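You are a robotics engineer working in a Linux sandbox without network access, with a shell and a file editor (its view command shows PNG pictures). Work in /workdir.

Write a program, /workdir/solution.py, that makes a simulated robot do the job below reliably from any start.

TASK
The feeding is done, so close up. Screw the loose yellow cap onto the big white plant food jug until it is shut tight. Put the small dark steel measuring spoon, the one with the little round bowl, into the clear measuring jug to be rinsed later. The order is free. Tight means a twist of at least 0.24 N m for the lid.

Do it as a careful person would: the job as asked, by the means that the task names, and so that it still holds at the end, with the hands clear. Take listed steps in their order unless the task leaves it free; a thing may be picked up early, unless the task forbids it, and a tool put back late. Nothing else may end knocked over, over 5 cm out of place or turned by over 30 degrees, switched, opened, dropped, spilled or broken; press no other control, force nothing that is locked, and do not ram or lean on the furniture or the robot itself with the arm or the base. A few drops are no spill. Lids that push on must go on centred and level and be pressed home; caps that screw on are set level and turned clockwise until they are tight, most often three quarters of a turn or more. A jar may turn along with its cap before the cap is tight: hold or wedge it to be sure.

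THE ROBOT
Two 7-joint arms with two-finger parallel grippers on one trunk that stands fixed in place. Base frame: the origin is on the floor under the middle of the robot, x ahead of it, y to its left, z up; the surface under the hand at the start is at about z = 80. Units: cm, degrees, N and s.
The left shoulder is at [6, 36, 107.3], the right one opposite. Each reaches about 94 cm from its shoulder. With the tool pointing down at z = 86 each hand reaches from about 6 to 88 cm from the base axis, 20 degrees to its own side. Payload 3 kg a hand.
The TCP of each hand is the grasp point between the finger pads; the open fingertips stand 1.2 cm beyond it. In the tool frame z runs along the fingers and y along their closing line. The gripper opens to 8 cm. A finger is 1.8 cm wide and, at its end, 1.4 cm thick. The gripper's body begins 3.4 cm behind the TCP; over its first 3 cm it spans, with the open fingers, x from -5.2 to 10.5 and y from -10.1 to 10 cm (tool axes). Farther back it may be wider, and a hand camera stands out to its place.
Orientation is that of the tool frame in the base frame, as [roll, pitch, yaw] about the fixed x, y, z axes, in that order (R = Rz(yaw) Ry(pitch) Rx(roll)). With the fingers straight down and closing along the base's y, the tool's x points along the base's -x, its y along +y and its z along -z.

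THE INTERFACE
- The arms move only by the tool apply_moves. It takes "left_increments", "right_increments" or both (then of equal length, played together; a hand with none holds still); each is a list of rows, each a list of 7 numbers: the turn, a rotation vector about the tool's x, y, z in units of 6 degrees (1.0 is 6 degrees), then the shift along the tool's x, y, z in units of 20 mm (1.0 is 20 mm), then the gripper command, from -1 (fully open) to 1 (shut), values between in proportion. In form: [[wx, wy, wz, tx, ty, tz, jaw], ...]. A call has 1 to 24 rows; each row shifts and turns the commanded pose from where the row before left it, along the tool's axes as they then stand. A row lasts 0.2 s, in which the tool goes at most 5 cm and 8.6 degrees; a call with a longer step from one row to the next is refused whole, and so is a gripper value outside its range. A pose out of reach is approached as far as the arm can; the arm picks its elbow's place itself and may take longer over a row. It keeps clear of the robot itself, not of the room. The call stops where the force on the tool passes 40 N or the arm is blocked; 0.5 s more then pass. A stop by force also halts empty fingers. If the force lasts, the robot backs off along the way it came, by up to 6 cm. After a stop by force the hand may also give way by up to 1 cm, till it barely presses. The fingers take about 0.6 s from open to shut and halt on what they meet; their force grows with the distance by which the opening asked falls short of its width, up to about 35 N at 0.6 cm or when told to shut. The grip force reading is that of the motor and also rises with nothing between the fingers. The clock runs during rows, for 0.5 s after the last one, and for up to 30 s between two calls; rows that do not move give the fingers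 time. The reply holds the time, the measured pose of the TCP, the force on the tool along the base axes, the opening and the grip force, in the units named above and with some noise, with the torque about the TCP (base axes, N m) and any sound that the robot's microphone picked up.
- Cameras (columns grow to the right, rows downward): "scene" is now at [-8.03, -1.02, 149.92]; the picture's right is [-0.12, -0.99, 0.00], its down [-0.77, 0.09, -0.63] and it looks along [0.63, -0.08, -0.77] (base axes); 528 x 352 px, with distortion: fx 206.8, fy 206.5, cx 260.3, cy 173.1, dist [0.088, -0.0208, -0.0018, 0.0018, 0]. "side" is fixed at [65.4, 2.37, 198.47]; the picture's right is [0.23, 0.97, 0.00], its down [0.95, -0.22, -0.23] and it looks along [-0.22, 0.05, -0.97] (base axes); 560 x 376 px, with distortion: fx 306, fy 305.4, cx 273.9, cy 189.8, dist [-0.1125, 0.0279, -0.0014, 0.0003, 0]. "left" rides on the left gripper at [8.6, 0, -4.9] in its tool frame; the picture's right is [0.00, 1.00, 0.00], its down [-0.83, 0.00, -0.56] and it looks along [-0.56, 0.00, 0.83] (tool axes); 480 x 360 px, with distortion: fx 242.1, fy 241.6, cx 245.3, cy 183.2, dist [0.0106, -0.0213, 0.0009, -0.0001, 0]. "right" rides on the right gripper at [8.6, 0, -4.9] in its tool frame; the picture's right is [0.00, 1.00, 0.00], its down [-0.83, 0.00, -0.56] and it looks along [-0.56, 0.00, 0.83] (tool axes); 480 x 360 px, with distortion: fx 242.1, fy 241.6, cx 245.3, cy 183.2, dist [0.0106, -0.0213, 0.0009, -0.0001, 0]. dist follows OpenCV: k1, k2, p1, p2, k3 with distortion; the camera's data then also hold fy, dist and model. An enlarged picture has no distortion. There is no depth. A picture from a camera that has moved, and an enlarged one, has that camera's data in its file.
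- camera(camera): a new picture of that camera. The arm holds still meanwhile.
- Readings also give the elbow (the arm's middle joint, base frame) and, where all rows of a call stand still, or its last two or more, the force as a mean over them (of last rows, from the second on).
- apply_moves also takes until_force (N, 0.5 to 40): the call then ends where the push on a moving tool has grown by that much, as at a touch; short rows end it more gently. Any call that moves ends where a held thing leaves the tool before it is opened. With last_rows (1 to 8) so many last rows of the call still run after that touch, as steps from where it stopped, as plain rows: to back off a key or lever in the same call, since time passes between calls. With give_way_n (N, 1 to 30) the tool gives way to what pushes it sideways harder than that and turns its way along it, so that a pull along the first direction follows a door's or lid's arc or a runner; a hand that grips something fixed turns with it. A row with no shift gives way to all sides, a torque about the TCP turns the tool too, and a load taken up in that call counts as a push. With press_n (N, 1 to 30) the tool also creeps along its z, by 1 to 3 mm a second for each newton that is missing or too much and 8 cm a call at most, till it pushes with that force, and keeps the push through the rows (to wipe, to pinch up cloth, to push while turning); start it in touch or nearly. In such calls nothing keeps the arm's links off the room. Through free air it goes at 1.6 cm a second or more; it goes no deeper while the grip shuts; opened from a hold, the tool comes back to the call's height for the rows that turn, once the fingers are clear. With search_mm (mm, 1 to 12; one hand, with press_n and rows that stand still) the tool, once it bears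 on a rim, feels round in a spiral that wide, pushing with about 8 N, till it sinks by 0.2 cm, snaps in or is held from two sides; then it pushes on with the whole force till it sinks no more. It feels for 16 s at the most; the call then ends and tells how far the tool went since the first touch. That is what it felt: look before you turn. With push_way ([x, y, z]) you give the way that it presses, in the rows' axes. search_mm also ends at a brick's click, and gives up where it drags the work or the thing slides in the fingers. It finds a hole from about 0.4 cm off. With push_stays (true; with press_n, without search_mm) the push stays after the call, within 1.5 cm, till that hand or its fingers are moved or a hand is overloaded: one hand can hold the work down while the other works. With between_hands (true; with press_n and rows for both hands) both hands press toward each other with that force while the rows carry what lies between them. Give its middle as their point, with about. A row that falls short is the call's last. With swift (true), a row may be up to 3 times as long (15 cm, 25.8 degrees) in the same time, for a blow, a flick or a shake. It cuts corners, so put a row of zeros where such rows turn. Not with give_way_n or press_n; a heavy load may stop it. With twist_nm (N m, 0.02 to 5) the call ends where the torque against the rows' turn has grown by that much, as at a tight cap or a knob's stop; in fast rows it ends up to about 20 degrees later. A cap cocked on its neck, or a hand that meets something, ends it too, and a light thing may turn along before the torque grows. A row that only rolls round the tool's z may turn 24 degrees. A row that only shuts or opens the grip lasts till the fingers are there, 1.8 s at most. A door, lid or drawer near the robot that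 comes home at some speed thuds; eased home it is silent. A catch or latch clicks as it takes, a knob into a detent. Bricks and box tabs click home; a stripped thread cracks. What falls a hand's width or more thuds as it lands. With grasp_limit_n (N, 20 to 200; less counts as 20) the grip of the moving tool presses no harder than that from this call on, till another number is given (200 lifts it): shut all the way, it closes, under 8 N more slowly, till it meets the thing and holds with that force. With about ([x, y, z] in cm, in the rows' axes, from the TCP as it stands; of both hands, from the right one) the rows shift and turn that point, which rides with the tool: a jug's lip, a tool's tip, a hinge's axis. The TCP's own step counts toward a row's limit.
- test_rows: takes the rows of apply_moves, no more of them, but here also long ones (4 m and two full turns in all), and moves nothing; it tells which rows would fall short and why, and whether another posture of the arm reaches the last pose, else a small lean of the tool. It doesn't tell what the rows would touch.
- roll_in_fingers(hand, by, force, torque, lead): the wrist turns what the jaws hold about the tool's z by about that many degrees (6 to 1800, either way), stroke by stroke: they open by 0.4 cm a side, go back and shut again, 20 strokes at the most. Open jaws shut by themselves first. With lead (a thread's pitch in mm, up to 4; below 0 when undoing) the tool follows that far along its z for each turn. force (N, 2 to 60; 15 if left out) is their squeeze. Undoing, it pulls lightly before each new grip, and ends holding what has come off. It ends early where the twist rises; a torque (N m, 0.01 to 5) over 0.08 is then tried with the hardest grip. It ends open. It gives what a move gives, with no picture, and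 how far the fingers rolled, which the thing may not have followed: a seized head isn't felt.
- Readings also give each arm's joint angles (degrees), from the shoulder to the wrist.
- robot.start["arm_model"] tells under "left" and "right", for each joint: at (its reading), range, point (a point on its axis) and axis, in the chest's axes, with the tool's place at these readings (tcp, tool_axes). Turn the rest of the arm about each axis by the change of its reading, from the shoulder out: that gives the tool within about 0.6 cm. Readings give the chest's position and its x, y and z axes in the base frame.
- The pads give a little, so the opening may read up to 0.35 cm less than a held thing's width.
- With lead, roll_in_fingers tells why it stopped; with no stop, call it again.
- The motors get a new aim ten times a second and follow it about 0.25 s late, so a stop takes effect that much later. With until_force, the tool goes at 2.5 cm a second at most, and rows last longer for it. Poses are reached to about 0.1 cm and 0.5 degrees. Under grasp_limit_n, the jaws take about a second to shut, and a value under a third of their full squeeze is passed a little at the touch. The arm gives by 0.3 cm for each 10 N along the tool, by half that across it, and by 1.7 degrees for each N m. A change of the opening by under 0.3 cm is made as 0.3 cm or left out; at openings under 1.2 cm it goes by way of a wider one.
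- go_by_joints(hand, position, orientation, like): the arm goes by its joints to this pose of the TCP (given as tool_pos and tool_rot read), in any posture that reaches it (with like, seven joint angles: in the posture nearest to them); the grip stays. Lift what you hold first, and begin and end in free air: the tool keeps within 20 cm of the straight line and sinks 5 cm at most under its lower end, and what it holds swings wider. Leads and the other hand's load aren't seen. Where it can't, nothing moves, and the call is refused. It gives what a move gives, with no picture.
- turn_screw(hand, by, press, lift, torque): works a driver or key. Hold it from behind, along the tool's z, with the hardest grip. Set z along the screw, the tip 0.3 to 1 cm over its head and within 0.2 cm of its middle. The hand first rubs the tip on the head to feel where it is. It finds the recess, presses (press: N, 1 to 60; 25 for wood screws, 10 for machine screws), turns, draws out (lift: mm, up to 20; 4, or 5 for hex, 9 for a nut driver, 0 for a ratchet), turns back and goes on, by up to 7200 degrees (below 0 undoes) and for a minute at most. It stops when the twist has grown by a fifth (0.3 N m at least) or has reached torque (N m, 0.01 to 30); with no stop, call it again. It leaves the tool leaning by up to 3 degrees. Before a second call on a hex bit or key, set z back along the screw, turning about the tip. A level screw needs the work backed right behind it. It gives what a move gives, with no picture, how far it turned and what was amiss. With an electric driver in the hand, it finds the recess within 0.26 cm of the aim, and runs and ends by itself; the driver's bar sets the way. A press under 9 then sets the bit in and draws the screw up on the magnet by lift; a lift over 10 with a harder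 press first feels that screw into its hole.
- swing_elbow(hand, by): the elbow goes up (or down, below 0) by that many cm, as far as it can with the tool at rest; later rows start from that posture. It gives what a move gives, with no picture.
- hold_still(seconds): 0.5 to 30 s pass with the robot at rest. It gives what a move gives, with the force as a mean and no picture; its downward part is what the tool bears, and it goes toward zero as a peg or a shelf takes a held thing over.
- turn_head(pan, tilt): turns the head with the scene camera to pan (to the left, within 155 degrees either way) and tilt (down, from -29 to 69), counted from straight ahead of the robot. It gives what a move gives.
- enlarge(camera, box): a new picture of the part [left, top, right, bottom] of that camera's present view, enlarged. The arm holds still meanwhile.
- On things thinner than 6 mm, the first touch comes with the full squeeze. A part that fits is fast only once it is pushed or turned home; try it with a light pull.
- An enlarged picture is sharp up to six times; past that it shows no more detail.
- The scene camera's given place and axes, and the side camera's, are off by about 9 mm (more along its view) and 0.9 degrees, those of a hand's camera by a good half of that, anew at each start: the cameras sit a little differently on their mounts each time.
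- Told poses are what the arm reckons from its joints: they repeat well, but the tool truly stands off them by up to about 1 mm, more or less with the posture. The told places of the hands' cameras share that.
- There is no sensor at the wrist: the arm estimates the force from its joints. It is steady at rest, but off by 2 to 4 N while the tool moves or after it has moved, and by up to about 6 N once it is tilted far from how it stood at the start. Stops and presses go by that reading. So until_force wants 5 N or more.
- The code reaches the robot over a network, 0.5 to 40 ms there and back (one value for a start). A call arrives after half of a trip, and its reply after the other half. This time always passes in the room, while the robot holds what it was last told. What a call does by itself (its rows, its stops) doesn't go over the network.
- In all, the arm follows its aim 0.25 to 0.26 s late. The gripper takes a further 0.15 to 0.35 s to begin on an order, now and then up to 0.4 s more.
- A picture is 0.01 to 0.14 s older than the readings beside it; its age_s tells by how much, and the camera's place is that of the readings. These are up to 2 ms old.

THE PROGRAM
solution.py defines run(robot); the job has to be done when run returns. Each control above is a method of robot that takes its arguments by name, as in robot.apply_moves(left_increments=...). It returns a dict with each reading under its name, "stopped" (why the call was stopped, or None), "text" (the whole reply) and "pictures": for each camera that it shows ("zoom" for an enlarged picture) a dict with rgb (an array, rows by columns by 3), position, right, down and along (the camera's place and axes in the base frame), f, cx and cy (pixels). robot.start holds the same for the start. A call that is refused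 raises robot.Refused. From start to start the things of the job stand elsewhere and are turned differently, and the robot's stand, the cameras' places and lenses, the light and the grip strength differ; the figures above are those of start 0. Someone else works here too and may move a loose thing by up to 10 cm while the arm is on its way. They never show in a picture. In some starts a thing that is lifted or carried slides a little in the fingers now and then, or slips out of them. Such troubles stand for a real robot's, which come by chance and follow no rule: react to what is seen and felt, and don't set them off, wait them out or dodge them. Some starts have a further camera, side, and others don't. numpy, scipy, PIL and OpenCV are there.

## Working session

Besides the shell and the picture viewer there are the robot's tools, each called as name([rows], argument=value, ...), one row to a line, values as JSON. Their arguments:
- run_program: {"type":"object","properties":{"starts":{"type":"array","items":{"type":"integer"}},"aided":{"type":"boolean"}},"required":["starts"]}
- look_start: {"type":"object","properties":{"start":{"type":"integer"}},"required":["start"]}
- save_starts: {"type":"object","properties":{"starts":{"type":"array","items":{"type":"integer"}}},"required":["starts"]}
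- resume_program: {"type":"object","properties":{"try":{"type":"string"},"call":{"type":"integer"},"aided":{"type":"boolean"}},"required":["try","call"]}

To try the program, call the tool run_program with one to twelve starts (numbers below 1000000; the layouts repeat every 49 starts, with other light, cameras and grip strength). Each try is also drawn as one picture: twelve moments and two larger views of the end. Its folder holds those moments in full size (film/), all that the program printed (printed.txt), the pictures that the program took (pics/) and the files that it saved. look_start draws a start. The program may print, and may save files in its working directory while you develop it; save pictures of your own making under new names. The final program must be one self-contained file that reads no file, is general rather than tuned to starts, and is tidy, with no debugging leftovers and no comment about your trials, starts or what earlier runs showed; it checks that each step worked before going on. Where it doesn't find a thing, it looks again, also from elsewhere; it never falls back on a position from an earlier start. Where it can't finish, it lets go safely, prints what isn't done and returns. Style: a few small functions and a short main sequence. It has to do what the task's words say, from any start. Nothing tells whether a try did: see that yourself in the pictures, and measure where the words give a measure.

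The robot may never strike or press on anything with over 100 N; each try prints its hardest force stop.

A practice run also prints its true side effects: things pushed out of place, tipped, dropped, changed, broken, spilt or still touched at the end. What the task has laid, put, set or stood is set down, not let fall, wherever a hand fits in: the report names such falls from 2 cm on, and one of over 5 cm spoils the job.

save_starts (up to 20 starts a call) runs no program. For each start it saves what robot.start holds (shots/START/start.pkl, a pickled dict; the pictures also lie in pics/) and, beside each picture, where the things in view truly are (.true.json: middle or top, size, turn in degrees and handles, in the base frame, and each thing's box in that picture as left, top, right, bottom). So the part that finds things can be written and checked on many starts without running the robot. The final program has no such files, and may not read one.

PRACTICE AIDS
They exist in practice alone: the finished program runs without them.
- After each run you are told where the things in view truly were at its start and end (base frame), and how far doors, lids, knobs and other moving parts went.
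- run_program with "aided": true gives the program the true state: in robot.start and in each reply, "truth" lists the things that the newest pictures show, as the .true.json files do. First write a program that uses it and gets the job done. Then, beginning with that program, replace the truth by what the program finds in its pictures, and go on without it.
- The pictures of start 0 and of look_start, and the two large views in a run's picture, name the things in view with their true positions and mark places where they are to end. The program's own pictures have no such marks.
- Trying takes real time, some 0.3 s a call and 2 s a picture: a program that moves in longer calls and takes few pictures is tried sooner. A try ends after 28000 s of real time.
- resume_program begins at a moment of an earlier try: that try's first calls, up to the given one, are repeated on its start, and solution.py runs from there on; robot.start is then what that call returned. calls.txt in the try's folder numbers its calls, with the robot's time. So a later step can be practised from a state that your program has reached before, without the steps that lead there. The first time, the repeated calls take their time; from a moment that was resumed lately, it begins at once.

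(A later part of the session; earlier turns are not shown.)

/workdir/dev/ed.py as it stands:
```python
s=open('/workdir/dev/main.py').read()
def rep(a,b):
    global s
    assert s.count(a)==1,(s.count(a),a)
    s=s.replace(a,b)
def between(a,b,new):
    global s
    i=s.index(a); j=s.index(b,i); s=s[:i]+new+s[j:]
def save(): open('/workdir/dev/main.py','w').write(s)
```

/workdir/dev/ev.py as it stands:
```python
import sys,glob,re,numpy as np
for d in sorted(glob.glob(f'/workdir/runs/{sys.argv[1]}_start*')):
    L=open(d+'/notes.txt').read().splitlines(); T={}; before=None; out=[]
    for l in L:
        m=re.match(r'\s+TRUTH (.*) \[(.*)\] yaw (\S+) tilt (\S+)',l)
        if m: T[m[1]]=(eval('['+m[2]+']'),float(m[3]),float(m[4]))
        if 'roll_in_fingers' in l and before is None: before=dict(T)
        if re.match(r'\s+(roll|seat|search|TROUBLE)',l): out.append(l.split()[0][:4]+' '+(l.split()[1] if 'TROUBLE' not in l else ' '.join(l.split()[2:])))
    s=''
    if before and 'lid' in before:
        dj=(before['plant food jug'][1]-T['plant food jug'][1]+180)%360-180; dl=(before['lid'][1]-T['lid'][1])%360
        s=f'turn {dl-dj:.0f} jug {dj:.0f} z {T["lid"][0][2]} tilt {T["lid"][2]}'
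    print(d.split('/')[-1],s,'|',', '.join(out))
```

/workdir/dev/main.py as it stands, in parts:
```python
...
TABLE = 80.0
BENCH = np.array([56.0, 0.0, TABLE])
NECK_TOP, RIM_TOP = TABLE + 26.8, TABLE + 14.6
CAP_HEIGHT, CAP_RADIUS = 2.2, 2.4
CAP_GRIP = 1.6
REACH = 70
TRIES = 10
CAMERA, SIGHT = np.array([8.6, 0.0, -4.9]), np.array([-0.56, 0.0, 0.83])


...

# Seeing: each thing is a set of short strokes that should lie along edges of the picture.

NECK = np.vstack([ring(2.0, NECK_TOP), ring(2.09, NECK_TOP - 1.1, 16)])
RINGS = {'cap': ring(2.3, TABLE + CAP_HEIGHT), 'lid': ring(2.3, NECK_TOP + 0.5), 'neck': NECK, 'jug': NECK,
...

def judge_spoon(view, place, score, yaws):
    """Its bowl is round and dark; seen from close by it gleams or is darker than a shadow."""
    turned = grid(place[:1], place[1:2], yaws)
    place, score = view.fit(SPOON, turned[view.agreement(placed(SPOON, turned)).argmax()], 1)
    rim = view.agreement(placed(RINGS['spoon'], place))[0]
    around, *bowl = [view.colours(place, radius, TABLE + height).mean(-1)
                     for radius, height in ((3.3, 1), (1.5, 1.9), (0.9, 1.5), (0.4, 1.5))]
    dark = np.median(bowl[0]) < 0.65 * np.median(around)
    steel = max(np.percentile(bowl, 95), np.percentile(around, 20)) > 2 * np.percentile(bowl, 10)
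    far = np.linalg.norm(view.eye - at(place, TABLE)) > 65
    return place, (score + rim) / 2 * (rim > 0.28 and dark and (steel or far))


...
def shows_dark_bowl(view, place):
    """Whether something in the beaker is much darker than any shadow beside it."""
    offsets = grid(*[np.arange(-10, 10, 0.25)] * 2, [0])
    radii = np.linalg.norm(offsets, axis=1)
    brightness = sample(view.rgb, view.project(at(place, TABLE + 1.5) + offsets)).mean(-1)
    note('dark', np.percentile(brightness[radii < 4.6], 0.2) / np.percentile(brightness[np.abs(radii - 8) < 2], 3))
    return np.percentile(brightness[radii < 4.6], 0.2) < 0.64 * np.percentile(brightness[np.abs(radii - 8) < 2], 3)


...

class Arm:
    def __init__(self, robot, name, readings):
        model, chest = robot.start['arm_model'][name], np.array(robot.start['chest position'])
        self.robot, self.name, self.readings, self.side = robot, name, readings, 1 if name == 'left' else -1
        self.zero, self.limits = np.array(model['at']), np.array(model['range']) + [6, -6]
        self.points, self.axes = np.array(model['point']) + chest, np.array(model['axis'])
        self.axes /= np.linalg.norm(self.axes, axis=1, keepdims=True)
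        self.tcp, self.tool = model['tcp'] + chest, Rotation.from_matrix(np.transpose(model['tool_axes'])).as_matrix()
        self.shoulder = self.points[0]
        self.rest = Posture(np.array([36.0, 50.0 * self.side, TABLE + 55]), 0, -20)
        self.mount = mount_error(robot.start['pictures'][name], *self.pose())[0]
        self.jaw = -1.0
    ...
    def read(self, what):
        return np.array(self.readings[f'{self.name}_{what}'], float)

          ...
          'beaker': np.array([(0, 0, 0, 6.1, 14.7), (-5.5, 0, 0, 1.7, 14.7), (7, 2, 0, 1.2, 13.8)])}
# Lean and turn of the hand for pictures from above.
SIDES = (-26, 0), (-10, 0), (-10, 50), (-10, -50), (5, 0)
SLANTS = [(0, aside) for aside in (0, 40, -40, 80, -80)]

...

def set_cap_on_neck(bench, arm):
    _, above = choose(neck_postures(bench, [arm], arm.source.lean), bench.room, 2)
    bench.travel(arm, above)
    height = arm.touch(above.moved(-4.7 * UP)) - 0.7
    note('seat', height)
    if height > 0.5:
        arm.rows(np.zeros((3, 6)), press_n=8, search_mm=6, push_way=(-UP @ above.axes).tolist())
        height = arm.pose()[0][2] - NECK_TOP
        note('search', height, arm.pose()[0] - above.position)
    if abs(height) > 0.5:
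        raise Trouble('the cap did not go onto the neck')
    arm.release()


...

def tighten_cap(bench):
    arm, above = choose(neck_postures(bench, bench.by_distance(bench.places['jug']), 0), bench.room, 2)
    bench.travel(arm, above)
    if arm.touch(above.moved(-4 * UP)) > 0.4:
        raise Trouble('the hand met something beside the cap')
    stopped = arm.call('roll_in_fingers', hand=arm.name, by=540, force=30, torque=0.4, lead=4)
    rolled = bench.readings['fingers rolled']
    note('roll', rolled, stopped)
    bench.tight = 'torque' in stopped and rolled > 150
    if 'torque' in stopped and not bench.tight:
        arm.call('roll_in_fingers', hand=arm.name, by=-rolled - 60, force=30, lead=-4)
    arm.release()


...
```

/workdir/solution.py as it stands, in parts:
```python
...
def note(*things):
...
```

run_program(starts=[294,297,298,300,301,302,312,323,328,330,334,342], aided=true)

```text
start 294: the program ran to its end; ended at 195 s after 81 calls; force stops 0; side effects: none; picture: runs/035_start294/film.png
truly, at the start (base frame, cm): plant food jug middle [34.2, 1.6, 93.4], turned -97.0 degrees; measuring spoon middle [81.0, 10.6, 80.4], turned -25.0 degrees; measuring jug middle [62.1, 26.5, 87.3], turned -90.0 degrees; pouch top middle [81.9, -5.7, 92.7]; sack top middle [100.4, -19.5, 113.2]; grow bag rim middle [42.9, 63.6, 99.3]
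truly, at the end (base frame, cm): plant food jug middle [34.2, 1.6, 93.4], turned -101.0 degrees; measuring spoon middle [61.5, 29.6, 85.0], turned -69.0 degrees; measuring jug middle [62.1, 26.6, 87.3], turned -90.0 degrees; grow bag rim middle [42.9, 63.6, 99.3]

start 297: the program ran to its end; ended at 184 s after 80 calls; force stops 0; side effects: none; picture: runs/035_start297/film.png
truly, at the start (base frame, cm): plant food jug middle [27.0, -0.5, 93.4], turned 169.0 degrees; measuring spoon middle [76.0, 10.6, 80.4], turned -25.0 degrees; measuring jug middle [57.1, 26.5, 87.3], turned -90.0 degrees
truly, at the end (base frame, cm): plant food jug middle [27.0, -0.5, 93.4], turned 166.0 degrees; measuring spoon middle [56.5, 29.4, 84.9], turned -67.0 degrees; measuring jug middle [57.1, 26.6, 87.3], turned -90.0 degrees; grow bag rim middle [37.9, 63.6, 99.3]

start 298: the program ran to its end; ended at 199 s after 83 calls; force stops 0; side effects: none; picture: runs/035_start298/film.png
truly, at the start (base frame, cm): plant food jug middle [46.6, -20.9, 93.4], turned -10.0 degrees; measuring spoon middle [76.0, -14.4, 80.4], turned -25.0 degrees; measuring jug middle [57.1, 1.5, 87.3], turned -90.0 degrees; pouch top middle [76.9, -30.8, 92.7]
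truly, at the end (base frame, cm): plant food jug middle [46.6, -21.0, 93.4], turned -13.0 degrees; measuring spoon middle [57.4, 3.9, 84.2], turned -83.0 degrees; measuring jug middle [57.1, 1.5, 87.3], turned -90.0 degrees; grow bag rim middle [37.9, 38.6, 99.3]; lid middle [46.6, -21.0, 106.1], turned 2.0 degrees

start 300: the program ran to its end; ended at 186 s after 80 calls; force stops 0; side effects: none; picture: runs/035_start300/film.png
truly, at the start (base frame, cm): plant food jug middle [30.5, -6.3, 93.4], turned -68.0 degrees; measuring spoon middle [76.0, 5.6, 80.4], turned -25.0 degrees; measuring jug middle [57.1, 21.5, 87.3], turned -90.0 degrees
truly, at the end (base frame, cm): plant food jug middle [30.5, -6.3, 93.4], turned -71.0 degrees; measuring spoon middle [57.5, 25.1, 85.0], turned -76.0 degrees; measuring jug middle [57.1, 21.6, 87.3], turned -90.0 degrees; grow bag rim middle [37.9, 58.6, 99.3]

start 301: the program ran to its end; ended at 174 s after 78 calls; force stops 0; side effects: none; picture: runs/035_start301/film.png
truly, at the start (base frame, cm): plant food jug middle [43.2, 0.3, 93.4], turned -27.0 degrees; measuring spoon middle [76.0, 10.6, 80.4], turned -25.0 degrees; measuring jug middle [57.1, 26.5, 87.3], turned -90.0 degrees; grow bag rim middle [37.9, 63.6, 99.3]
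truly, at the end (base frame, cm): plant food jug middle [43.1, 0.3, 93.4], turned -33.0 degrees; measuring spoon middle [57.2, 30.1, 85.0], turned -78.0 degrees; measuring jug middle [57.1, 26.6, 87.3], turned -90.0 degrees; grow bag rim middle [37.9, 63.6, 99.3]

start 302: the program ran to its end; ended at 181 s after 80 calls; force stops 0; side effects: none; picture: runs/035_start302/film.png
truly, at the start (base frame, cm): plant food jug middle [50.1, -25.9, 93.4], turned -174.0 degrees; measuring spoon middle [81.0, -19.4, 80.4], turned -25.0 degrees; measuring jug middle [62.1, -3.5, 87.3], turned -90.0 degrees; grow bag rim middle [42.9, 33.6, 99.3]
truly, at the end (base frame, cm): plant food jug middle [50.0, -25.9, 93.4], turned -176.0 degrees; measuring spoon middle [63.0, -2.2, 84.6], turned -171.0 degrees; measuring jug middle [62.1, -3.4, 87.3], turned -90.0 degrees; grow bag rim middle [42.9, 33.6, 99.3]; lid middle [50.0, -25.9, 106.1], turned 13.0 degrees

start 312: the program ran to its end; ended at 195 s after 88 calls; force stops 0; side effects: none; picture: runs/035_start312/film.png
truly, at the start (base frame, cm): plant food jug middle [34.5, -21.2, 93.4], turned 1.0 degrees; measuring spoon middle [76.0, -14.4, 80.4], turned -25.0 degrees; measuring jug middle [57.1, 1.5, 87.3], turned -90.0 degrees; grow bag rim middle [37.9, 38.6, 99.3]
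truly, at the end (base frame, cm): plant food jug middle [34.5, -21.2, 93.4], turned -3.0 degrees; measuring spoon middle [57.2, 4.8, 84.9], turned -83.0 degrees; measuring jug middle [57.1, 1.5, 87.3], turned -90.0 degrees; grow bag rim middle [37.9, 38.6, 99.3]; lid middle [34.5, -21.2, 106.1], turned 20.0 degrees

start 323: the program ran to its end; ended at 183 s after 81 calls; force stops 0; side effects: none; picture: runs/035_start323/film.png
truly, at the start (base frame, cm): plant food jug middle [42.2, -10.2, 93.4], turned 58.0 degrees; measuring spoon middle [81.0, 0.6, 80.4], turned -25.0 degrees; measuring jug middle [62.1, 16.5, 87.3], turned -90.0 degrees
truly, at the end (base frame, cm): plant food jug middle [42.2, -10.2, 93.4], turned 56.0 degrees; measuring spoon middle [62.1, 20.0, 84.9], turned -85.0 degrees; measuring jug middle [62.1, 16.6, 87.3], turned -90.0 degrees; grow bag rim middle [42.9, 53.6, 99.3]

start 328: the program ran to its end; ended at 185 s after 81 calls; force stops 0; side effects: none; picture: runs/035_start328/film.png
truly, at the start (base frame, cm): plant food jug middle [34.0, -1.4, 93.4], turned -155.0 degrees; measuring spoon middle [76.0, 10.6, 80.4], turned -25.0 degrees; measuring jug middle [57.1, 26.5, 87.3], turned -90.0 degrees; sack top middle [95.4, -19.5, 113.2]; pouch top middle [76.9, -5.8, 92.7]
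truly, at the end (base frame, cm): plant food jug middle [34.1, -1.4, 93.4], turned -157.0 degrees; measuring spoon middle [56.6, 29.6, 85.0], turned -65.0 degrees; measuring jug middle [57.1, 26.5, 87.3], turned -90.0 degrees; grow bag rim middle [37.9, 63.6, 99.3]

start 330: the program ran to its end; ended at 188 s after 81 calls; force stops 0; side effects: none; picture: runs/035_start330/film.png
truly, at the start (base frame, cm): plant food jug middle [22.9, -1.4, 93.4], turned -85.0 degrees; measuring spoon middle [76.0, 5.6, 80.4], turned -25.0 degrees; measuring jug middle [57.1, 21.5, 87.3], turned -90.0 degrees; sack top middle [95.4, -24.5, 113.2]; pouch top middle [76.9, -10.7, 92.7]; mycorrhizae pouch middle [70.9, -7.2, 85.4], turned -121.0 degrees; worm castings sack middle [89.3, -22.1, 90.5], turned -125.0 degrees
truly, at the end (base frame, cm): plant food jug middle [22.9, -1.4, 93.4], turned -86.0 degrees; measuring spoon middle [56.7, 24.7, 85.0], turned -64.0 degrees; measuring jug middle [57.1, 21.6, 87.3], turned -90.0 degrees; grow bag rim middle [37.9, 58.6, 99.3]

start 334: the program ran to its end; ended at 188 s after 81 calls; force stops 0; side effects: none; picture: runs/035_start334/film.png
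truly, at the start (base frame, cm): plant food jug middle [46.9, -4.5, 93.4], turned 72.0 degrees; measuring spoon middle [76.0, 5.6, 80.4], turned -25.0 degrees; measuring jug middle [57.1, 21.5, 87.3], turned -90.0 degrees; pouch top middle [76.9, -10.8, 92.7]; sack top middle [95.4, -24.5, 113.2]; mycorrhizae pouch middle [70.9, -7.2, 85.4], turned -121.0 degrees
truly, at the end (base frame, cm): plant food jug middle [46.9, -4.5, 93.4], turned 71.0 degrees; measuring spoon middle [57.0, 23.8, 84.4], turned -66.0 degrees; measuring jug middle [57.1, 21.5, 87.3], turned -90.0 degrees; grow bag rim middle [37.9, 58.6, 99.3]

start 342: the program ran to its end; ended at 202 s after 96 calls; force stops 0; side effects: none; picture: runs/035_start342/film.png
truly, at the start (base frame, cm): plant food jug middle [56.8, -23.5, 93.4], turned -93.0 degrees; measuring spoon middle [81.0, -19.4, 80.4], turned -25.0 degrees; measuring jug middle [62.1, -3.5, 87.3], turned -90.0 degrees
truly, at the end (base frame, cm): plant food jug middle [56.7, -23.6, 93.4], turned -94.0 degrees; measuring spoon middle [63.0, -2.6, 84.7], turned 160.0 degrees; measuring jug middle [62.1, -3.4, 87.3], turned -90.0 degrees; grow bag rim middle [42.9, 33.6, 99.3]; lid middle [56.7, -23.6, 106.1], turned -54.0 degrees
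```

```bash
cd /workdir; python3 dev/ev.py 035; cat runs/035_start*/printed.txt | grep -v "^$" | head -30
```

```text
035_start294 turn 271 jug 4 z 106.0 tilt 0.0 | seat 1.66, sear 0.08, roll 258.00
035_start297 turn 264 jug 3 z 106.1 tilt 0.0 | seat 0.09, roll 246.00
035_start298 turn 264 jug 3 z 106.1 tilt 0.0 | seat 1.75, sear 0.15, roll 246.00
035_start300 turn 266 jug 3 z 106.1 tilt 0.0 | seat -0.01, roll 256.00
035_start301 turn 270 jug 6 z 106.0 tilt 0.0 | seat 0.16, roll 256.00
035_start302 turn 266 jug 2 z 106.1 tilt 0.0 | seat 0.31, roll 231.00
035_start312 turn 266 jug 4 z 106.1 tilt 0.0 | seat 0.03, roll 256.00
035_start323 turn 266 jug 2 z 106.1 tilt 0.0 | seat 1.59, sear 0.17, roll 246.00
035_start328 turn 267 jug 2 z 106.1 tilt 0.0 | seat 1.68, sear 0.15, roll 246.00
035_start330 turn 267 jug 0 z 106.1 tilt 0.0 | seat 1.58, sear 0.15, roll 256.00
035_start334 turn 265 jug 0 z 106.1 tilt 0.0 | seat 1.70, sear 0.10, roll 231.00
035_start342 turn 325 jug 0 z 106.1 tilt 0.0 | seat 1.58, sear 0.04, roll 309.00
```

View /workdir/runs/035_start342/film.png

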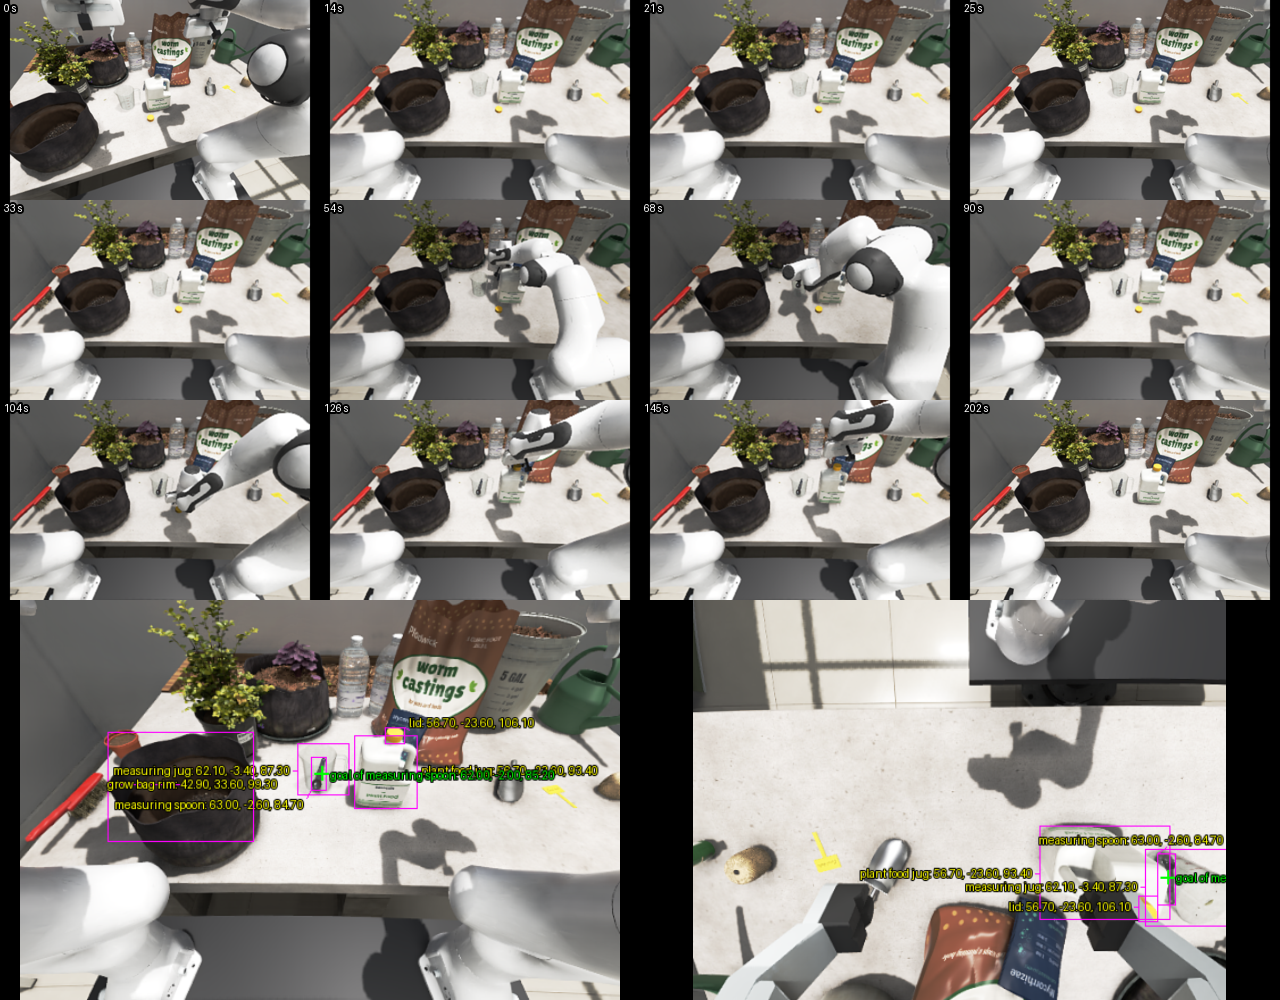

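```bash
cd /workdir; tail -48 runs/035_start342/notes.txt | cut -c1-260; echo; tail -32 runs/035_start334/notes.txt | cut -c1-260
```

```text
69 apply_moves slide<move t=104.1 right [45.3, -14.81, 88.64] [180.0, 10.1, -166.8] w=7.94 F=[1.5, 0.9, 1.3] T=[0.04, 0.01, -0.1]  
70 camera view<approach<pick_up_cap<close_jug<attempt
    find cap [ 45.03 -15.07   0.  ] 0.46 ERR [ 0.03 -0.07] yaw -90.0
71 apply_moves slide<touch t=109.5 right [45.2, -15.08, 81.58] [180.0, 10.1, -166.8] w=7.94 F=[1.1, -0.2, 0.4] T=[0.01, -0.21, 0.05]  
72 apply_moves grip<take<pick_up_cap t=111.3 right [45.2, -15.08, 81.58] [180.0, 10.1, -166.8] w=4.73 F=[1.3, -0.2, 0.4] T=[0.03, -0.18, 0.05]  
    choose right [ 56.84 -23.56 110.8 ] 13.76 10.00 0.00 room 2.30
73 apply_moves slide<move t=114.8 right [45.12, -15.02, 118.04] [180.0, 10.1, -166.8] w=4.73 F=[0.4, 1.9, 0.4] T=[-0.04, -0.24, -0.27]  
    TRUTH lid [44.9, -15.1, 117.5] yaw -90.0 tilt 0
74 go_by_joints go<cross<travel<set_cap_on_neck t=115.9 right [56.86, -23.62, 118.0] [-180.0, 9.8, -166.2] w=4.73 F=[0.9, 1.4, 0.9] T=[0.14, -0.1, 0.2]  
    TRUTH lid [56.7, -23.6, 117.5] yaw -89.0 tilt 0
75 apply_moves slide<move t=119.3 right [56.86, -23.49, 110.8] [-179.9, 10.2, -166.1] w=4.73 F=[0.7, 0.7, 0.4] T=[0.01, -0.09, -0.06]  
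    TRUTH lid [56.7, -23.5, 110.3] yaw -89.0 tilt 0
76 apply_moves slide<touch t=122.0 right [56.86, -23.47, 108.38] [-179.9, 10.2, -166.1] w=4.73 F=[-0.2, 0.9, 2.1] T=[-0.04, -0.13, -0.19] stopped in row 11 (right hand): the force on the tool changed by as much as was asked; the commanded pose now lies on the 
    TRUTH lid [56.7, -23.5, 107.9] yaw -89.0 tilt 0
    seat 1.58
77 apply_moves set_cap_on_neck<close_jug<attempt t=125.2 right [56.91, -23.49, 106.84] [-179.6, 10.2, -166.1] w=4.73 F=[0.5, 0.5, 2.0] T=[0.17, -0.33, -0.07] stopped in row 3 (right hand): it sank and bears again, or is held from two sides; the commanded pose 
    TRUTH lid [56.8, -23.5, 106.3] yaw -89.0 tilt 0
    search 0.04 [ 0.07  0.07 -3.96]
78 apply_moves grip<release<set_cap_on_neck t=126.3 right [56.91, -23.48, 106.84] [-179.6, 10.2, -166.2] w=6.23 F=[0.5, 0.6, 2.0] T=[0.15, -0.33, -0.06]  
79 apply_moves slide<move t=128.0 right [56.97, -23.53, 114.86] [-179.6, 10.2, -166.2] w=6.23 F=[-0.1, 1.6, -0.3] T=[-0.09, -0.3, -0.04]  
80 apply_moves grip<release<set_cap_on_neck t=129.3 right [56.97, -23.53, 114.86] [-179.6, 10.2, -166.2] w=8.0 F=[0.0, 1.7, -0.1] T=[-0.09, -0.3, -0.04]  
81 go_by_joints go<cross<travel<hand_views t=131.4 right [59.37, -22.93, 119.96] [-179.9, -25.8, -166.1] w=8.0 F=[1.8, -2.5, 3.3] T=[0.32, -0.06, -0.16]  
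82 camera view<hand_views<locate<cap_is_on_jug<close_jug
    find lid [ 56.93 -23.58   0.  ] 0.57 ERR [ 0.13 -0.08] yaw -89.0
83 go_by_joints go<cross<travel<hand_views t=136.5 right [54.41, -24.17, 120.03] [-180.0, -26.1, 13.7] w=8.0 F=[0.6, 2.3, -1.7] T=[0.05, -0.34, -0.02]  
84 camera view<hand_views<cap_is_on_jug<close_jug<attempt
    find lid [ 56.77 -23.78   0.  ] 0.55 ERR [-0.03 -0.28] yaw -89.0
    find jug [ 56.85 -23.68  88.  ] 0 ERR [ 0.05 -0.18] yaw -93.0
    find lid [ 56.77 -23.78   0.  ] 0.55 ERR [-0.03 -0.28] yaw -89.0
    choose right [ 56.85 -23.68 110.8 ] 13.63 0.00 0.00 room 2.30
85 go_by_joints go<cross<travel<tighten_cap t=141.5 right [56.84, -23.64, 117.97] [179.8, 0.1, -166.4] w=8.0 F=[1.5, -0.6, 1.0] T=[0.36, 0.0, -0.12]  
86 apply_moves slide<move t=144.9 right [56.78, -23.69, 110.79] [-179.7, -0.1, -166.4] w=8.0 F=[2.0, 0.6, 1.5] T=[0.25, -0.07, 0.11]  
87 apply_moves slide<touch t=148.2 right [56.99, -23.73, 106.88] [179.8, 0.1, -166.4] w=8.0 F=[0.9, -0.3, 2.1] T=[0.33, -0.14, -0.02]  
88 roll_in_fingers tighten_cap<close_jug<attempt<achieve t=185.5 right [56.74, -23.57, 106.55] [-179.9, 0.4, -74.1] w=7.14 F=[1.5, 1.5, 0.6] T=[0.03, -0.16, 0.16] the twist at the wrist rose to the torque asked for 
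    TRUTH lid [56.7, -23.6, 106.1] yaw -54.0 tilt 0
    roll 309.00 the twist at the wrist rose to the torque asked for
89 apply_moves grip<release<tighten_cap t=186.8 right [56.74, -23.57, 106.56] [-179.8, 0.4, -74.1] w=7.94 F=[1.6, 1.5, 0.6] T=[0.02, -0.17, 0.16]  
90 apply_moves slide<move t=188.5 right [56.71, -23.58, 114.56] [-179.8, 0.4, -74.1] w=7.94 F=[-0.2, -0.9, 0.2] T=[0.19, -0.3, -0.06]  
91 apply_moves grip<release<tighten_cap t=189.4 right [56.7, -23.57, 114.53] [-179.9, 0.4, -74.1] w=7.94 F=[-0.2, -0.9, 0.4] T=[0.2, -0.31, -0.06]  
92 go_by_joints go<cross<travel<hand_views t=192.3 right [59.38, -23.02, 120.04] [179.9, -25.9, -166.5] w=7.94 F=[2.1, -0.6, 3.1] T=[0.07, -0.34, -0.06]  
93 camera view<hand_views<locate<cap_is_on_jug<jug_is_shut
    find lid [ 56.8  -23.61   0.  ] 0.58 ERR [ 0.1  -0.01] yaw -54.0
94 go_by_joints go<cross<travel<hand_views t=197.3 right [54.34, -24.2, 120.0] [-179.6, -25.8, 13.5] w=7.94 F=[0.7, 1.8, -0.8] T=[-0.11, -0.26, 0.02]  
95 camera view<hand_views<cap_is_on_jug<jug_is_shut<attempt
    find lid [ 56.73 -23.77   0.  ] 0.54 ERR [ 0.03 -0.17] yaw -54.0
    find jug [ 56.77 -23.69  88.  ] 0 ERR [ 0.07 -0.09] yaw -93.0
    find lid [ 56.73 -23.77   0.  ] 0.54 ERR [ 0.03 -0.17] yaw -54.0
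96 go_by_joints go<cross<park<attempt t=201.8 right [36.04, -49.94, 134.99] [179.9, -20.1, 180.0] w=7.94 F=[1.7, -0.7, 2.1] T=[0.15, -0.17, -0.14]  

    TRUTH lid [46.9, -4.5, 106.3] yaw -31.0 tilt 0
    search 0.10 [-0.19 -0.15 -3.9 ]
63 apply_moves grip<release<set_cap_on_neck t=123.5 right [46.74, -4.57, 106.9] [179.6, 10.3, -142.0] w=6.21 F=[1.7, -0.2, 2.0] T=[0.08, 0.1, 0.21]  
64 apply_moves slide<move t=125.2 right [46.8, -4.55, 114.93] [179.6, 10.3, -142.0] w=6.21 F=[-0.6, -2.4, 0.7] T=[0.26, -0.03, 0.08]  
65 apply_moves grip<release<set_cap_on_neck t=126.5 right [46.78, -4.57, 114.93] [179.6, 10.3, -142.0] w=8.0 F=[-0.8, -2.4, 1.0] T=[0.24, -0.02, 0.07]  
66 go_by_joints go<cross<travel<hand_views t=128.7 right [48.99, -2.83, 119.97] [-179.8, -26.1, -142.7] w=8.0 F=[0.6, -1.4, -0.5] T=[0.1, 0.06, 0.17]  
67 camera view<hand_views<locate<cap_is_on_jug<close_jug
    find lid [46.8  -4.71  0.  ] 0.53 ERR [-0.1  -0.21] yaw -31.0
68 go_by_joints go<cross<travel<hand_views t=133.8 right [44.75, -6.27, 119.99] [180.0, -25.9, 37.5] w=8.0 F=[2.3, 0.3, 2.8] T=[0.12, 0.29, 0.09]  
69 camera view<hand_views<cap_is_on_jug<close_jug<attempt
    find lid [46.82 -4.49  0.  ] 0.51 ERR [-0.08  0.01] yaw -31.0
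    find jug [46.81 -4.6  72.  ] 0 ERR [-0.09 -0.1 ] yaw 72.0
    find lid [46.82 -4.49  0.  ] 0.51 ERR [-0.08  0.01] yaw -31.0
    choose right [ 46.81  -4.6  110.8 ] 37.58 0.00 0.00 room 2.30
70 go_by_joints go<cross<travel<tighten_cap t=138.8 right [46.8, -4.63, 118.0] [-180.0, -0.1, -142.7] w=8.0 F=[0.1, -0.6, 0.8] T=[0.15, 0.0, 0.18]  
71 apply_moves slide<move t=142.2 right [46.83, -4.54, 110.82] [-180.0, -0.1, -142.1] w=8.0 F=[-0.2, -0.1, 2.8] T=[0.1, -0.12, 0.2]  
72 apply_moves slide<touch t=145.8 right [46.8, -4.52, 106.78] [179.9, 0.4, -142.5] w=8.0 F=[-0.4, -0.8, 3.1] T=[0.14, 0.0, 0.14]  
73 roll_in_fingers tighten_cap<close_jug<attempt<achieve t=173.2 right [46.85, -4.45, 106.5] [179.8, 0.7, -172.4] w=7.14 F=[-0.4, -1.9, 1.5] T=[0.15, -0.08, 0.1] the twist at the wrist rose to the torque asked for 
    TRUTH lid [46.9, -4.5, 106.1] yaw 64.0 tilt 0
    roll 231.00 the twist at the wrist rose to the torque asked for
74 apply_moves grip<release<tighten_cap t=174.3 right [46.85, -4.45, 106.5] [179.8, 0.7, -172.4] w=7.94 F=[-0.4, -1.8, 1.5] T=[0.16, -0.08, 0.1]  
75 apply_moves slide<move t=176.0 right [46.92, -4.52, 114.5] [179.8, 0.7, -172.4] w=7.94 F=[0.0, -0.8, -1.5] T=[0.03, -0.01, 0.06]  
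76 apply_moves grip<release<tighten_cap t=176.9 right [46.88, -4.49, 114.48] [179.8, 0.7, -172.4] w=7.94 F=[-0.3, -1.1, -1.2] T=[0.07, -0.06, 0.04]  
77 go_by_joints go<cross<travel<hand_views t=178.9 right [48.85, -3.04, 120.02] [179.9, -25.9, -142.2] w=7.94 F=[0.0, -2.4, -0.8] T=[0.26, 0.04, 0.07]  
78 camera view<hand_views<locate<cap_is_on_jug<jug_is_shut
    find lid [46.74 -4.66  0.  ] 0.51 ERR [-0.16 -0.16] yaw 64.0
79 go_by_joints go<cross<travel<hand_views t=183.9 right [44.71, -6.25, 120.0] [179.8, -26.0, 37.5] w=7.94 F=[1.9, -0.2, 2.8] T=[0.09, 0.25, 0.17]  
80 camera view<hand_views<cap_is_on_jug<jug_is_shut<attempt
    find lid [46.81 -4.45  0.  ] 0.49 ERR [-0.09  0.05] yaw 64.0
    find jug [46.78 -4.55 72.  ] 0 ERR [-0.12 -0.05] yaw 72.0
    find lid [46.81 -4.45  0.  ] 0.49 ERR [-0.09  0.05] yaw 64.0
81 go_by_joints go<cross<park<attempt t=188.4 right [36.03, -50.02, 135.02] [179.7, -20.0, -179.8] w=7.94 F=[0.3, -1.2, -0.2] T=[0.24, 0.06, 0.06]  
```

```bash
cd /workdir/dev; python3 - <<'E'
from ed import *
rep('''def judge_spoon(view, place, score, yaws):''','''def judge_spoon(view, place, _, yaws):''')
rep('''    note('dark', np.percentile(brightness[radii < 4.6], 0.2) / np.percentile(brightness[np.abs(radii - 8) < 2], 3))
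    return np.percentile(brightness[radii < 4.6], 0.2) < 0.64 * np.percentile(brightness[np.abs(radii - 8) < 2], 3)
''','''    inside, beside = brightness[radii < 4.6], brightness[np.abs(radii - 8) < 2]
    note('dark', np.percentile(inside, 0.2) / np.percentile(beside, 3))
    return np.percentile(inside, 0.2) < 0.64 * np.percentile(beside, 3)
''')
rep('''# Lean and turn of the hand for pictures from above.
SIDES = (-26, 0), (-10, 0), (-10, 50), (-10, -50), (5, 0)
''','''# Lean and turn of the hand for pictures from above, and for slanted ones.
SIDES = [(-26, 0), (-10, 0), (-10, 50), (-10, -50), (5, 0)]
''')
rep('''REACH = 70
TRIES = 10
CAMERA, SIGHT = np.array([8.6, 0.0, -4.9]), np.array([-0.56, 0.0, 0.83])
''','''REACH = 70  # from shoulder to wrist, with the elbow still bent
TRIES = 10
CAMERA, SIGHT = np.array([8.6, 0.0, -4.9]), np.array([-0.56, 0.0, 0.83])  # a hand's camera, in tool axes
''')
rep('''BENCH = np.array([56.0, 0.0, TABLE])
''','''BENCH = np.array([56.0, 0.0, TABLE])  # the middle of the work area
''')
rep('''CAP_HEIGHT, CAP_RADIUS = 2.2, 2.4
CAP_GRIP = 1.6
''','''CAP_HEIGHT, CAP_RADIUS = 2.2, 2.4
CAP_GRIP = 1.6  # the TCP's height over the cap's lower edge
''')
rep('''class Arm:
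    def __init__''','''class Arm:
    """One arm: where it can reach, and its moves, each of which checks its outcome."""

    def __init__''')
rep('''def tighten_cap(bench):
''','''def tighten_cap(bench):
    """Turns the cap till it resists; one that binds early is cocked, and is turned back."""
''')
rep('''def set_cap_on_neck(bench, arm):
''','''def set_cap_on_neck(bench, arm):
    """Lowers the cap level; if it lands on the rim, feels for the seat."""
''')
rep('''# Seeing: each thing is a set of short strokes that should lie along edges of the picture.
''','''# Seeing: each thing is a set of short strokes that should lie along edges of the picture.
# "Cap" is the cap on the bench, "lid" the cap on the jug, "neck" the jug's open mouth.
''')
save()
E
cat > final.sh <<'E'
cd /workdir && grep -v "note(" dev/main.py > solution.py && python3 -c "import ast;ast.parse(open('solution.py').read())" && wc -l solution.py && awk 'length>120{print FILENAME": "FNR" too long"}' solution.py
E
sh final.sh; cd ..; python3 -m pyflakes solution.py 2>&1 | head; grep -n "note\|pickle\|open(" solution.py; sed -n 1,30p solution.py
```

```text
807 solution.py
python3.13: No module named pyflakes
"""Puts the measuring spoon into the measuring jug and screws the cap onto the plant food jug.

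Lengths are in cm, angles in degrees. A place is (x, y, yaw). "Beaker" is the clear measuring jug.
"""
import itertools
from functools import partial
from typing import NamedTuple

import cv2
import numpy as np
from scipy.spatial.transform import Rotation

UP = np.array([0.0, 0.0, 1.0])
TABLE = 80.0
BENCH = np.array([56.0, 0.0, TABLE])  # the middle of the work area
NECK_TOP, RIM_TOP = TABLE + 26.8, TABLE + 14.6
CAP_HEIGHT, CAP_RADIUS = 2.2, 2.4
CAP_GRIP = 1.6  # the TCP's height over the cap's lower edge
REACH = 70  # from shoulder to wrist, with the elbow still bent
TRIES = 10
CAMERA, SIGHT = np.array([8.6, 0.0, -4.9]), np.array([-0.56, 0.0, 0.83])  # a hand's camera, in tool axes


class Trouble(Exception):
    """A step did not work."""


# Geometry

def direction(degrees):
```

run_program(starts=[1000,1001,1002,1003,1004,1005,1006,1007,1008,1009,1010,1011])

```text
start 1000: the program ran to its end; ended at 291 s after 166 calls; force stops 0; side effects: none; picture: runs/036_start1000/film.png
truly, at the start (base frame, cm): plant food jug middle [47.6, -12.0, 93.4], turned 78.0 degrees; measuring spoon middle [76.0, 10.6, 80.4], turned -25.0 degrees; measuring jug middle [57.1, 26.5, 87.3], turned -90.0 degrees
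truly, at the end (base frame, cm): plant food jug middle [47.6, -12.0, 93.4], turned 78.0 degrees; measuring spoon middle [56.5, 29.7, 85.1], turned -66.0 degrees; measuring jug middle [57.1, 26.5, 87.3], turned -90.0 degrees; grow bag rim middle [37.9, 63.6, 99.3]
close_jug: the thing slipped out of the fingers
close_jug: the thing slipped out of the fingers
close_jug: it found no way there; nothing moved
close_jug: it found no way there; nothing moved
close_jug: it found no way there; nothing moved
close_jug: it found no way there; nothing moved
close_jug: it found no way there; nothing moved
close_jug: it found no way there; nothing moved
close_jug: it found no way there; nothing moved
close_jug: it found no way there; nothing moved
Not done: the cap is not screwed tight on the plant food jug.

start 1001: the program ran to its end; ended at 192 s after 82 calls; force stops 0; side effects: none; picture: runs/036_start1001/film.png
truly, at the start (base frame, cm): plant food jug middle [44.8, -14.4, 93.4], turned 152.0 degrees; measuring spoon middle [81.0, 0.6, 80.4], turned -25.0 degrees; measuring jug middle [62.1, 16.5, 87.3], turned -90.0 degrees
truly, at the end (base frame, cm): plant food jug middle [44.8, -14.4, 93.4], turned 148.0 degrees; measuring spoon middle [62.2, 20.0, 85.0], turned -81.0 degrees; measuring jug middle [62.1, 16.5, 87.3], turned -90.0 degrees; grow bag rim middle [42.9, 53.6, 99.3]

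start 1002: the program ran to its end; ended at 184 s after 80 calls; force stops 0; side effects: none; picture: runs/036_start1002/film.png
truly, at the start (base frame, cm): plant food jug middle [27.6, -7.2, 93.4], turned 135.0 degrees; measuring spoon middle [76.0, 5.6, 80.4], turned -25.0 degrees; measuring jug middle [57.1, 21.5, 87.3], turned -90.0 degrees
truly, at the end (base frame, cm): plant food jug middle [27.6, -7.2, 93.4], turned 134.0 degrees; measuring spoon middle [56.7, 24.5, 84.9], turned -64.0 degrees; measuring jug middle [57.1, 21.6, 87.3], turned -90.0 degrees; grow bag rim middle [37.9, 58.6, 99.3]

start 1003: the program ran to its end; ended at 183 s after 81 calls; force stops 0; side effects: none; picture: runs/036_start1003/film.png
truly, at the start (base frame, cm): plant food jug middle [30.5, -7.5, 93.4], turned 148.0 degrees; measuring spoon middle [76.0, 10.6, 80.4], turned -25.0 degrees; measuring jug middle [57.1, 26.5, 87.3], turned -90.0 degrees; grow bag rim middle [37.9, 63.6, 99.3]; pouch top middle [76.9, -5.8, 92.7]
truly, at the end (base frame, cm): plant food jug middle [30.5, -7.5, 93.4], turned 142.0 degrees; measuring spoon middle [56.6, 29.7, 85.1], turned -65.0 degrees; measuring jug middle [57.1, 26.5, 87.3], turned -90.0 degrees; grow bag rim middle [37.9, 63.6, 99.3]

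start 1004: the program ran to its end; ended at 183 s after 82 calls; force stops 0; side effects: none; picture: runs/036_start1004/film.png
truly, at the start (base frame, cm): plant food jug middle [37.9, -23.6, 93.4], turned 33.0 degrees; measuring spoon middle [76.0, 0.6, 80.4], turned -25.0 degrees; measuring jug middle [57.1, 16.5, 87.3], turned -90.0 degrees
truly, at the end (base frame, cm): plant food jug middle [37.8, -23.6, 93.4], turned 33.0 degrees; measuring spoon middle [56.4, 19.7, 85.1], turned -67.0 degrees; measuring jug middle [57.1, 16.6, 87.3], turned -90.0 degrees; grow bag rim middle [37.9, 53.6, 99.3]; lid middle [37.8, -23.6, 106.1], turned -24.0 degrees

start 1005: the program ran to its end; ended at 180 s after 80 calls; force stops 0; side effects: none; picture: runs/036_start1005/film.png
truly, at the start (base frame, cm): plant food jug middle [34.5, -13.9, 93.4], turned 107.0 degrees; measuring spoon middle [76.0, 5.6, 80.4], turned -25.0 degrees; measuring jug middle [57.1, 21.5, 87.3], turned -90.0 degrees
truly, at the end (base frame, cm): plant food jug middle [34.6, -14.0, 93.4], turned 104.0 degrees; measuring spoon middle [56.5, 24.6, 85.0], turned -66.0 degrees; measuring jug middle [57.1, 21.6, 87.3], turned -90.0 degrees; grow bag rim middle [37.9, 58.6, 99.3]

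start 1006: the program ran to its end; ended at 183 s after 80 calls; force stops 0; side effects: none; picture: runs/036_start1006/film.png
truly, at the start (base frame, cm): plant food jug middle [31.8, -8.0, 93.4], turned -93.0 degrees; measuring spoon middle [76.0, 5.6, 80.4], turned -25.0 degrees; measuring jug middle [57.1, 21.5, 87.3], turned -90.0 degrees
truly, at the end (base frame, cm): plant food jug middle [31.7, -8.0, 93.4], turned -95.0 degrees; measuring spoon middle [56.6, 24.6, 85.0], turned -65.0 degrees; measuring jug middle [57.1, 21.5, 87.3], turned -90.0 degrees; grow bag rim middle [37.9, 58.6, 99.3]

start 1007: the program ran to its end; ended at 185 s after 81 calls; force stops 0; side effects: none; picture: runs/036_start1007/film.png
truly, at the start (base frame, cm): plant food jug middle [37.8, -22.8, 93.4], turned -93.0 degrees; measuring spoon middle [76.0, 5.6, 80.4], turned -25.0 degrees; measuring jug middle [57.1, 21.5, 87.3], turned -90.0 degrees; sack top middle [95.4, -24.5, 113.2]; pouch top middle [76.9, -10.8, 92.7]
truly, at the end (base frame, cm): plant food jug middle [37.7, -22.8, 93.4], turned -94.0 degrees; measuring spoon middle [56.6, 24.6, 85.0], turned -65.0 degrees; measuring jug middle [57.1, 21.6, 87.3], turned -90.0 degrees; grow bag rim middle [37.9, 58.6, 99.3]; lid middle [37.7, -22.8, 106.1], turned -28.0 degrees

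start 1008: the program ran to its end; ended at 187 s after 81 calls; force stops 0; side effects: none; picture: runs/036_start1008/film.png
truly, at the start (base frame, cm): plant food jug middle [45.5, -10.0, 93.4], turned 22.0 degrees; measuring spoon middle [76.0, 5.6, 80.4], turned -25.0 degrees; measuring jug middle [57.1, 21.5, 87.3], turned -90.0 degrees
truly, at the end (base frame, cm): plant food jug middle [45.5, -10.0, 93.4], turned 18.0 degrees; measuring spoon middle [56.8, 24.7, 85.0], turned -63.0 degrees; measuring jug middle [57.1, 21.6, 87.3], turned -90.0 degrees; grow bag rim middle [37.9, 58.6, 99.3]

start 1009: the program ran to its end; ended at 191 s after 81 calls; force stops 0; side effects: none; picture: runs/036_start1009/film.png
truly, at the start (base frame, cm): plant food jug middle [42.2, -10.2, 93.4], turned 58.0 degrees; measuring spoon middle [81.0, 0.6, 80.4], turned -25.0 degrees; measuring jug middle [62.1, 16.5, 87.3], turned -90.0 degrees; grow bag rim middle [42.9, 53.6, 99.3]
truly, at the end (base frame, cm): plant food jug middle [42.1, -10.1, 93.4], turned 53.0 degrees; measuring spoon middle [62.2, 20.0, 85.0], turned -81.0 degrees; measuring jug middle [62.1, 16.5, 87.3], turned -90.0 degrees; grow bag rim middle [42.9, 53.6, 99.3]

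start 1010: the program ran to its end; ended at 182 s after 81 calls; force stops 0; side effects: none; picture: runs/036_start1010/film.png
truly, at the start (base frame, cm): plant food jug middle [31.5, -24.6, 93.4], turned -33.0 degrees; measuring spoon middle [76.0, 5.6, 80.4], turned -25.0 degrees; measuring jug middle [57.1, 21.5, 87.3], turned -90.0 degrees
truly, at the end (base frame, cm): plant food jug middle [31.5, -24.7, 93.4], turned -35.0 degrees; measuring spoon middle [56.6, 24.7, 85.1], turned -67.0 degrees; measuring jug middle [57.1, 21.6, 87.3], turned -90.0 degrees; grow bag rim middle [37.9, 58.6, 99.3]; lid middle [31.5, -24.7, 106.1], turned -34.0 degrees

start 1011: the program ran to its end; ended at 192 s after 81 calls; force stops 0; side effects: none; picture: runs/036_start1011/film.png
truly, at the start (base frame, cm): plant food jug middle [48.7, -26.0, 93.4], turned 75.0 degrees; measuring spoon middle [76.0, 5.6, 80.4], turned -25.0 degrees; measuring jug middle [57.1, 21.5, 87.3], turned -90.0 degrees
truly, at the end (base frame, cm): plant food jug middle [48.6, -26.0, 93.4], turned 73.0 degrees; measuring spoon middle [56.6, 24.5, 85.0], turned -67.0 degrees; measuring jug middle [57.1, 21.5, 87.3], turned -90.0 degrees; grow bag rim middle [37.9, 58.6, 99.3]; lid middle [48.6, -26.0, 106.1], turned -38.0 degrees
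```

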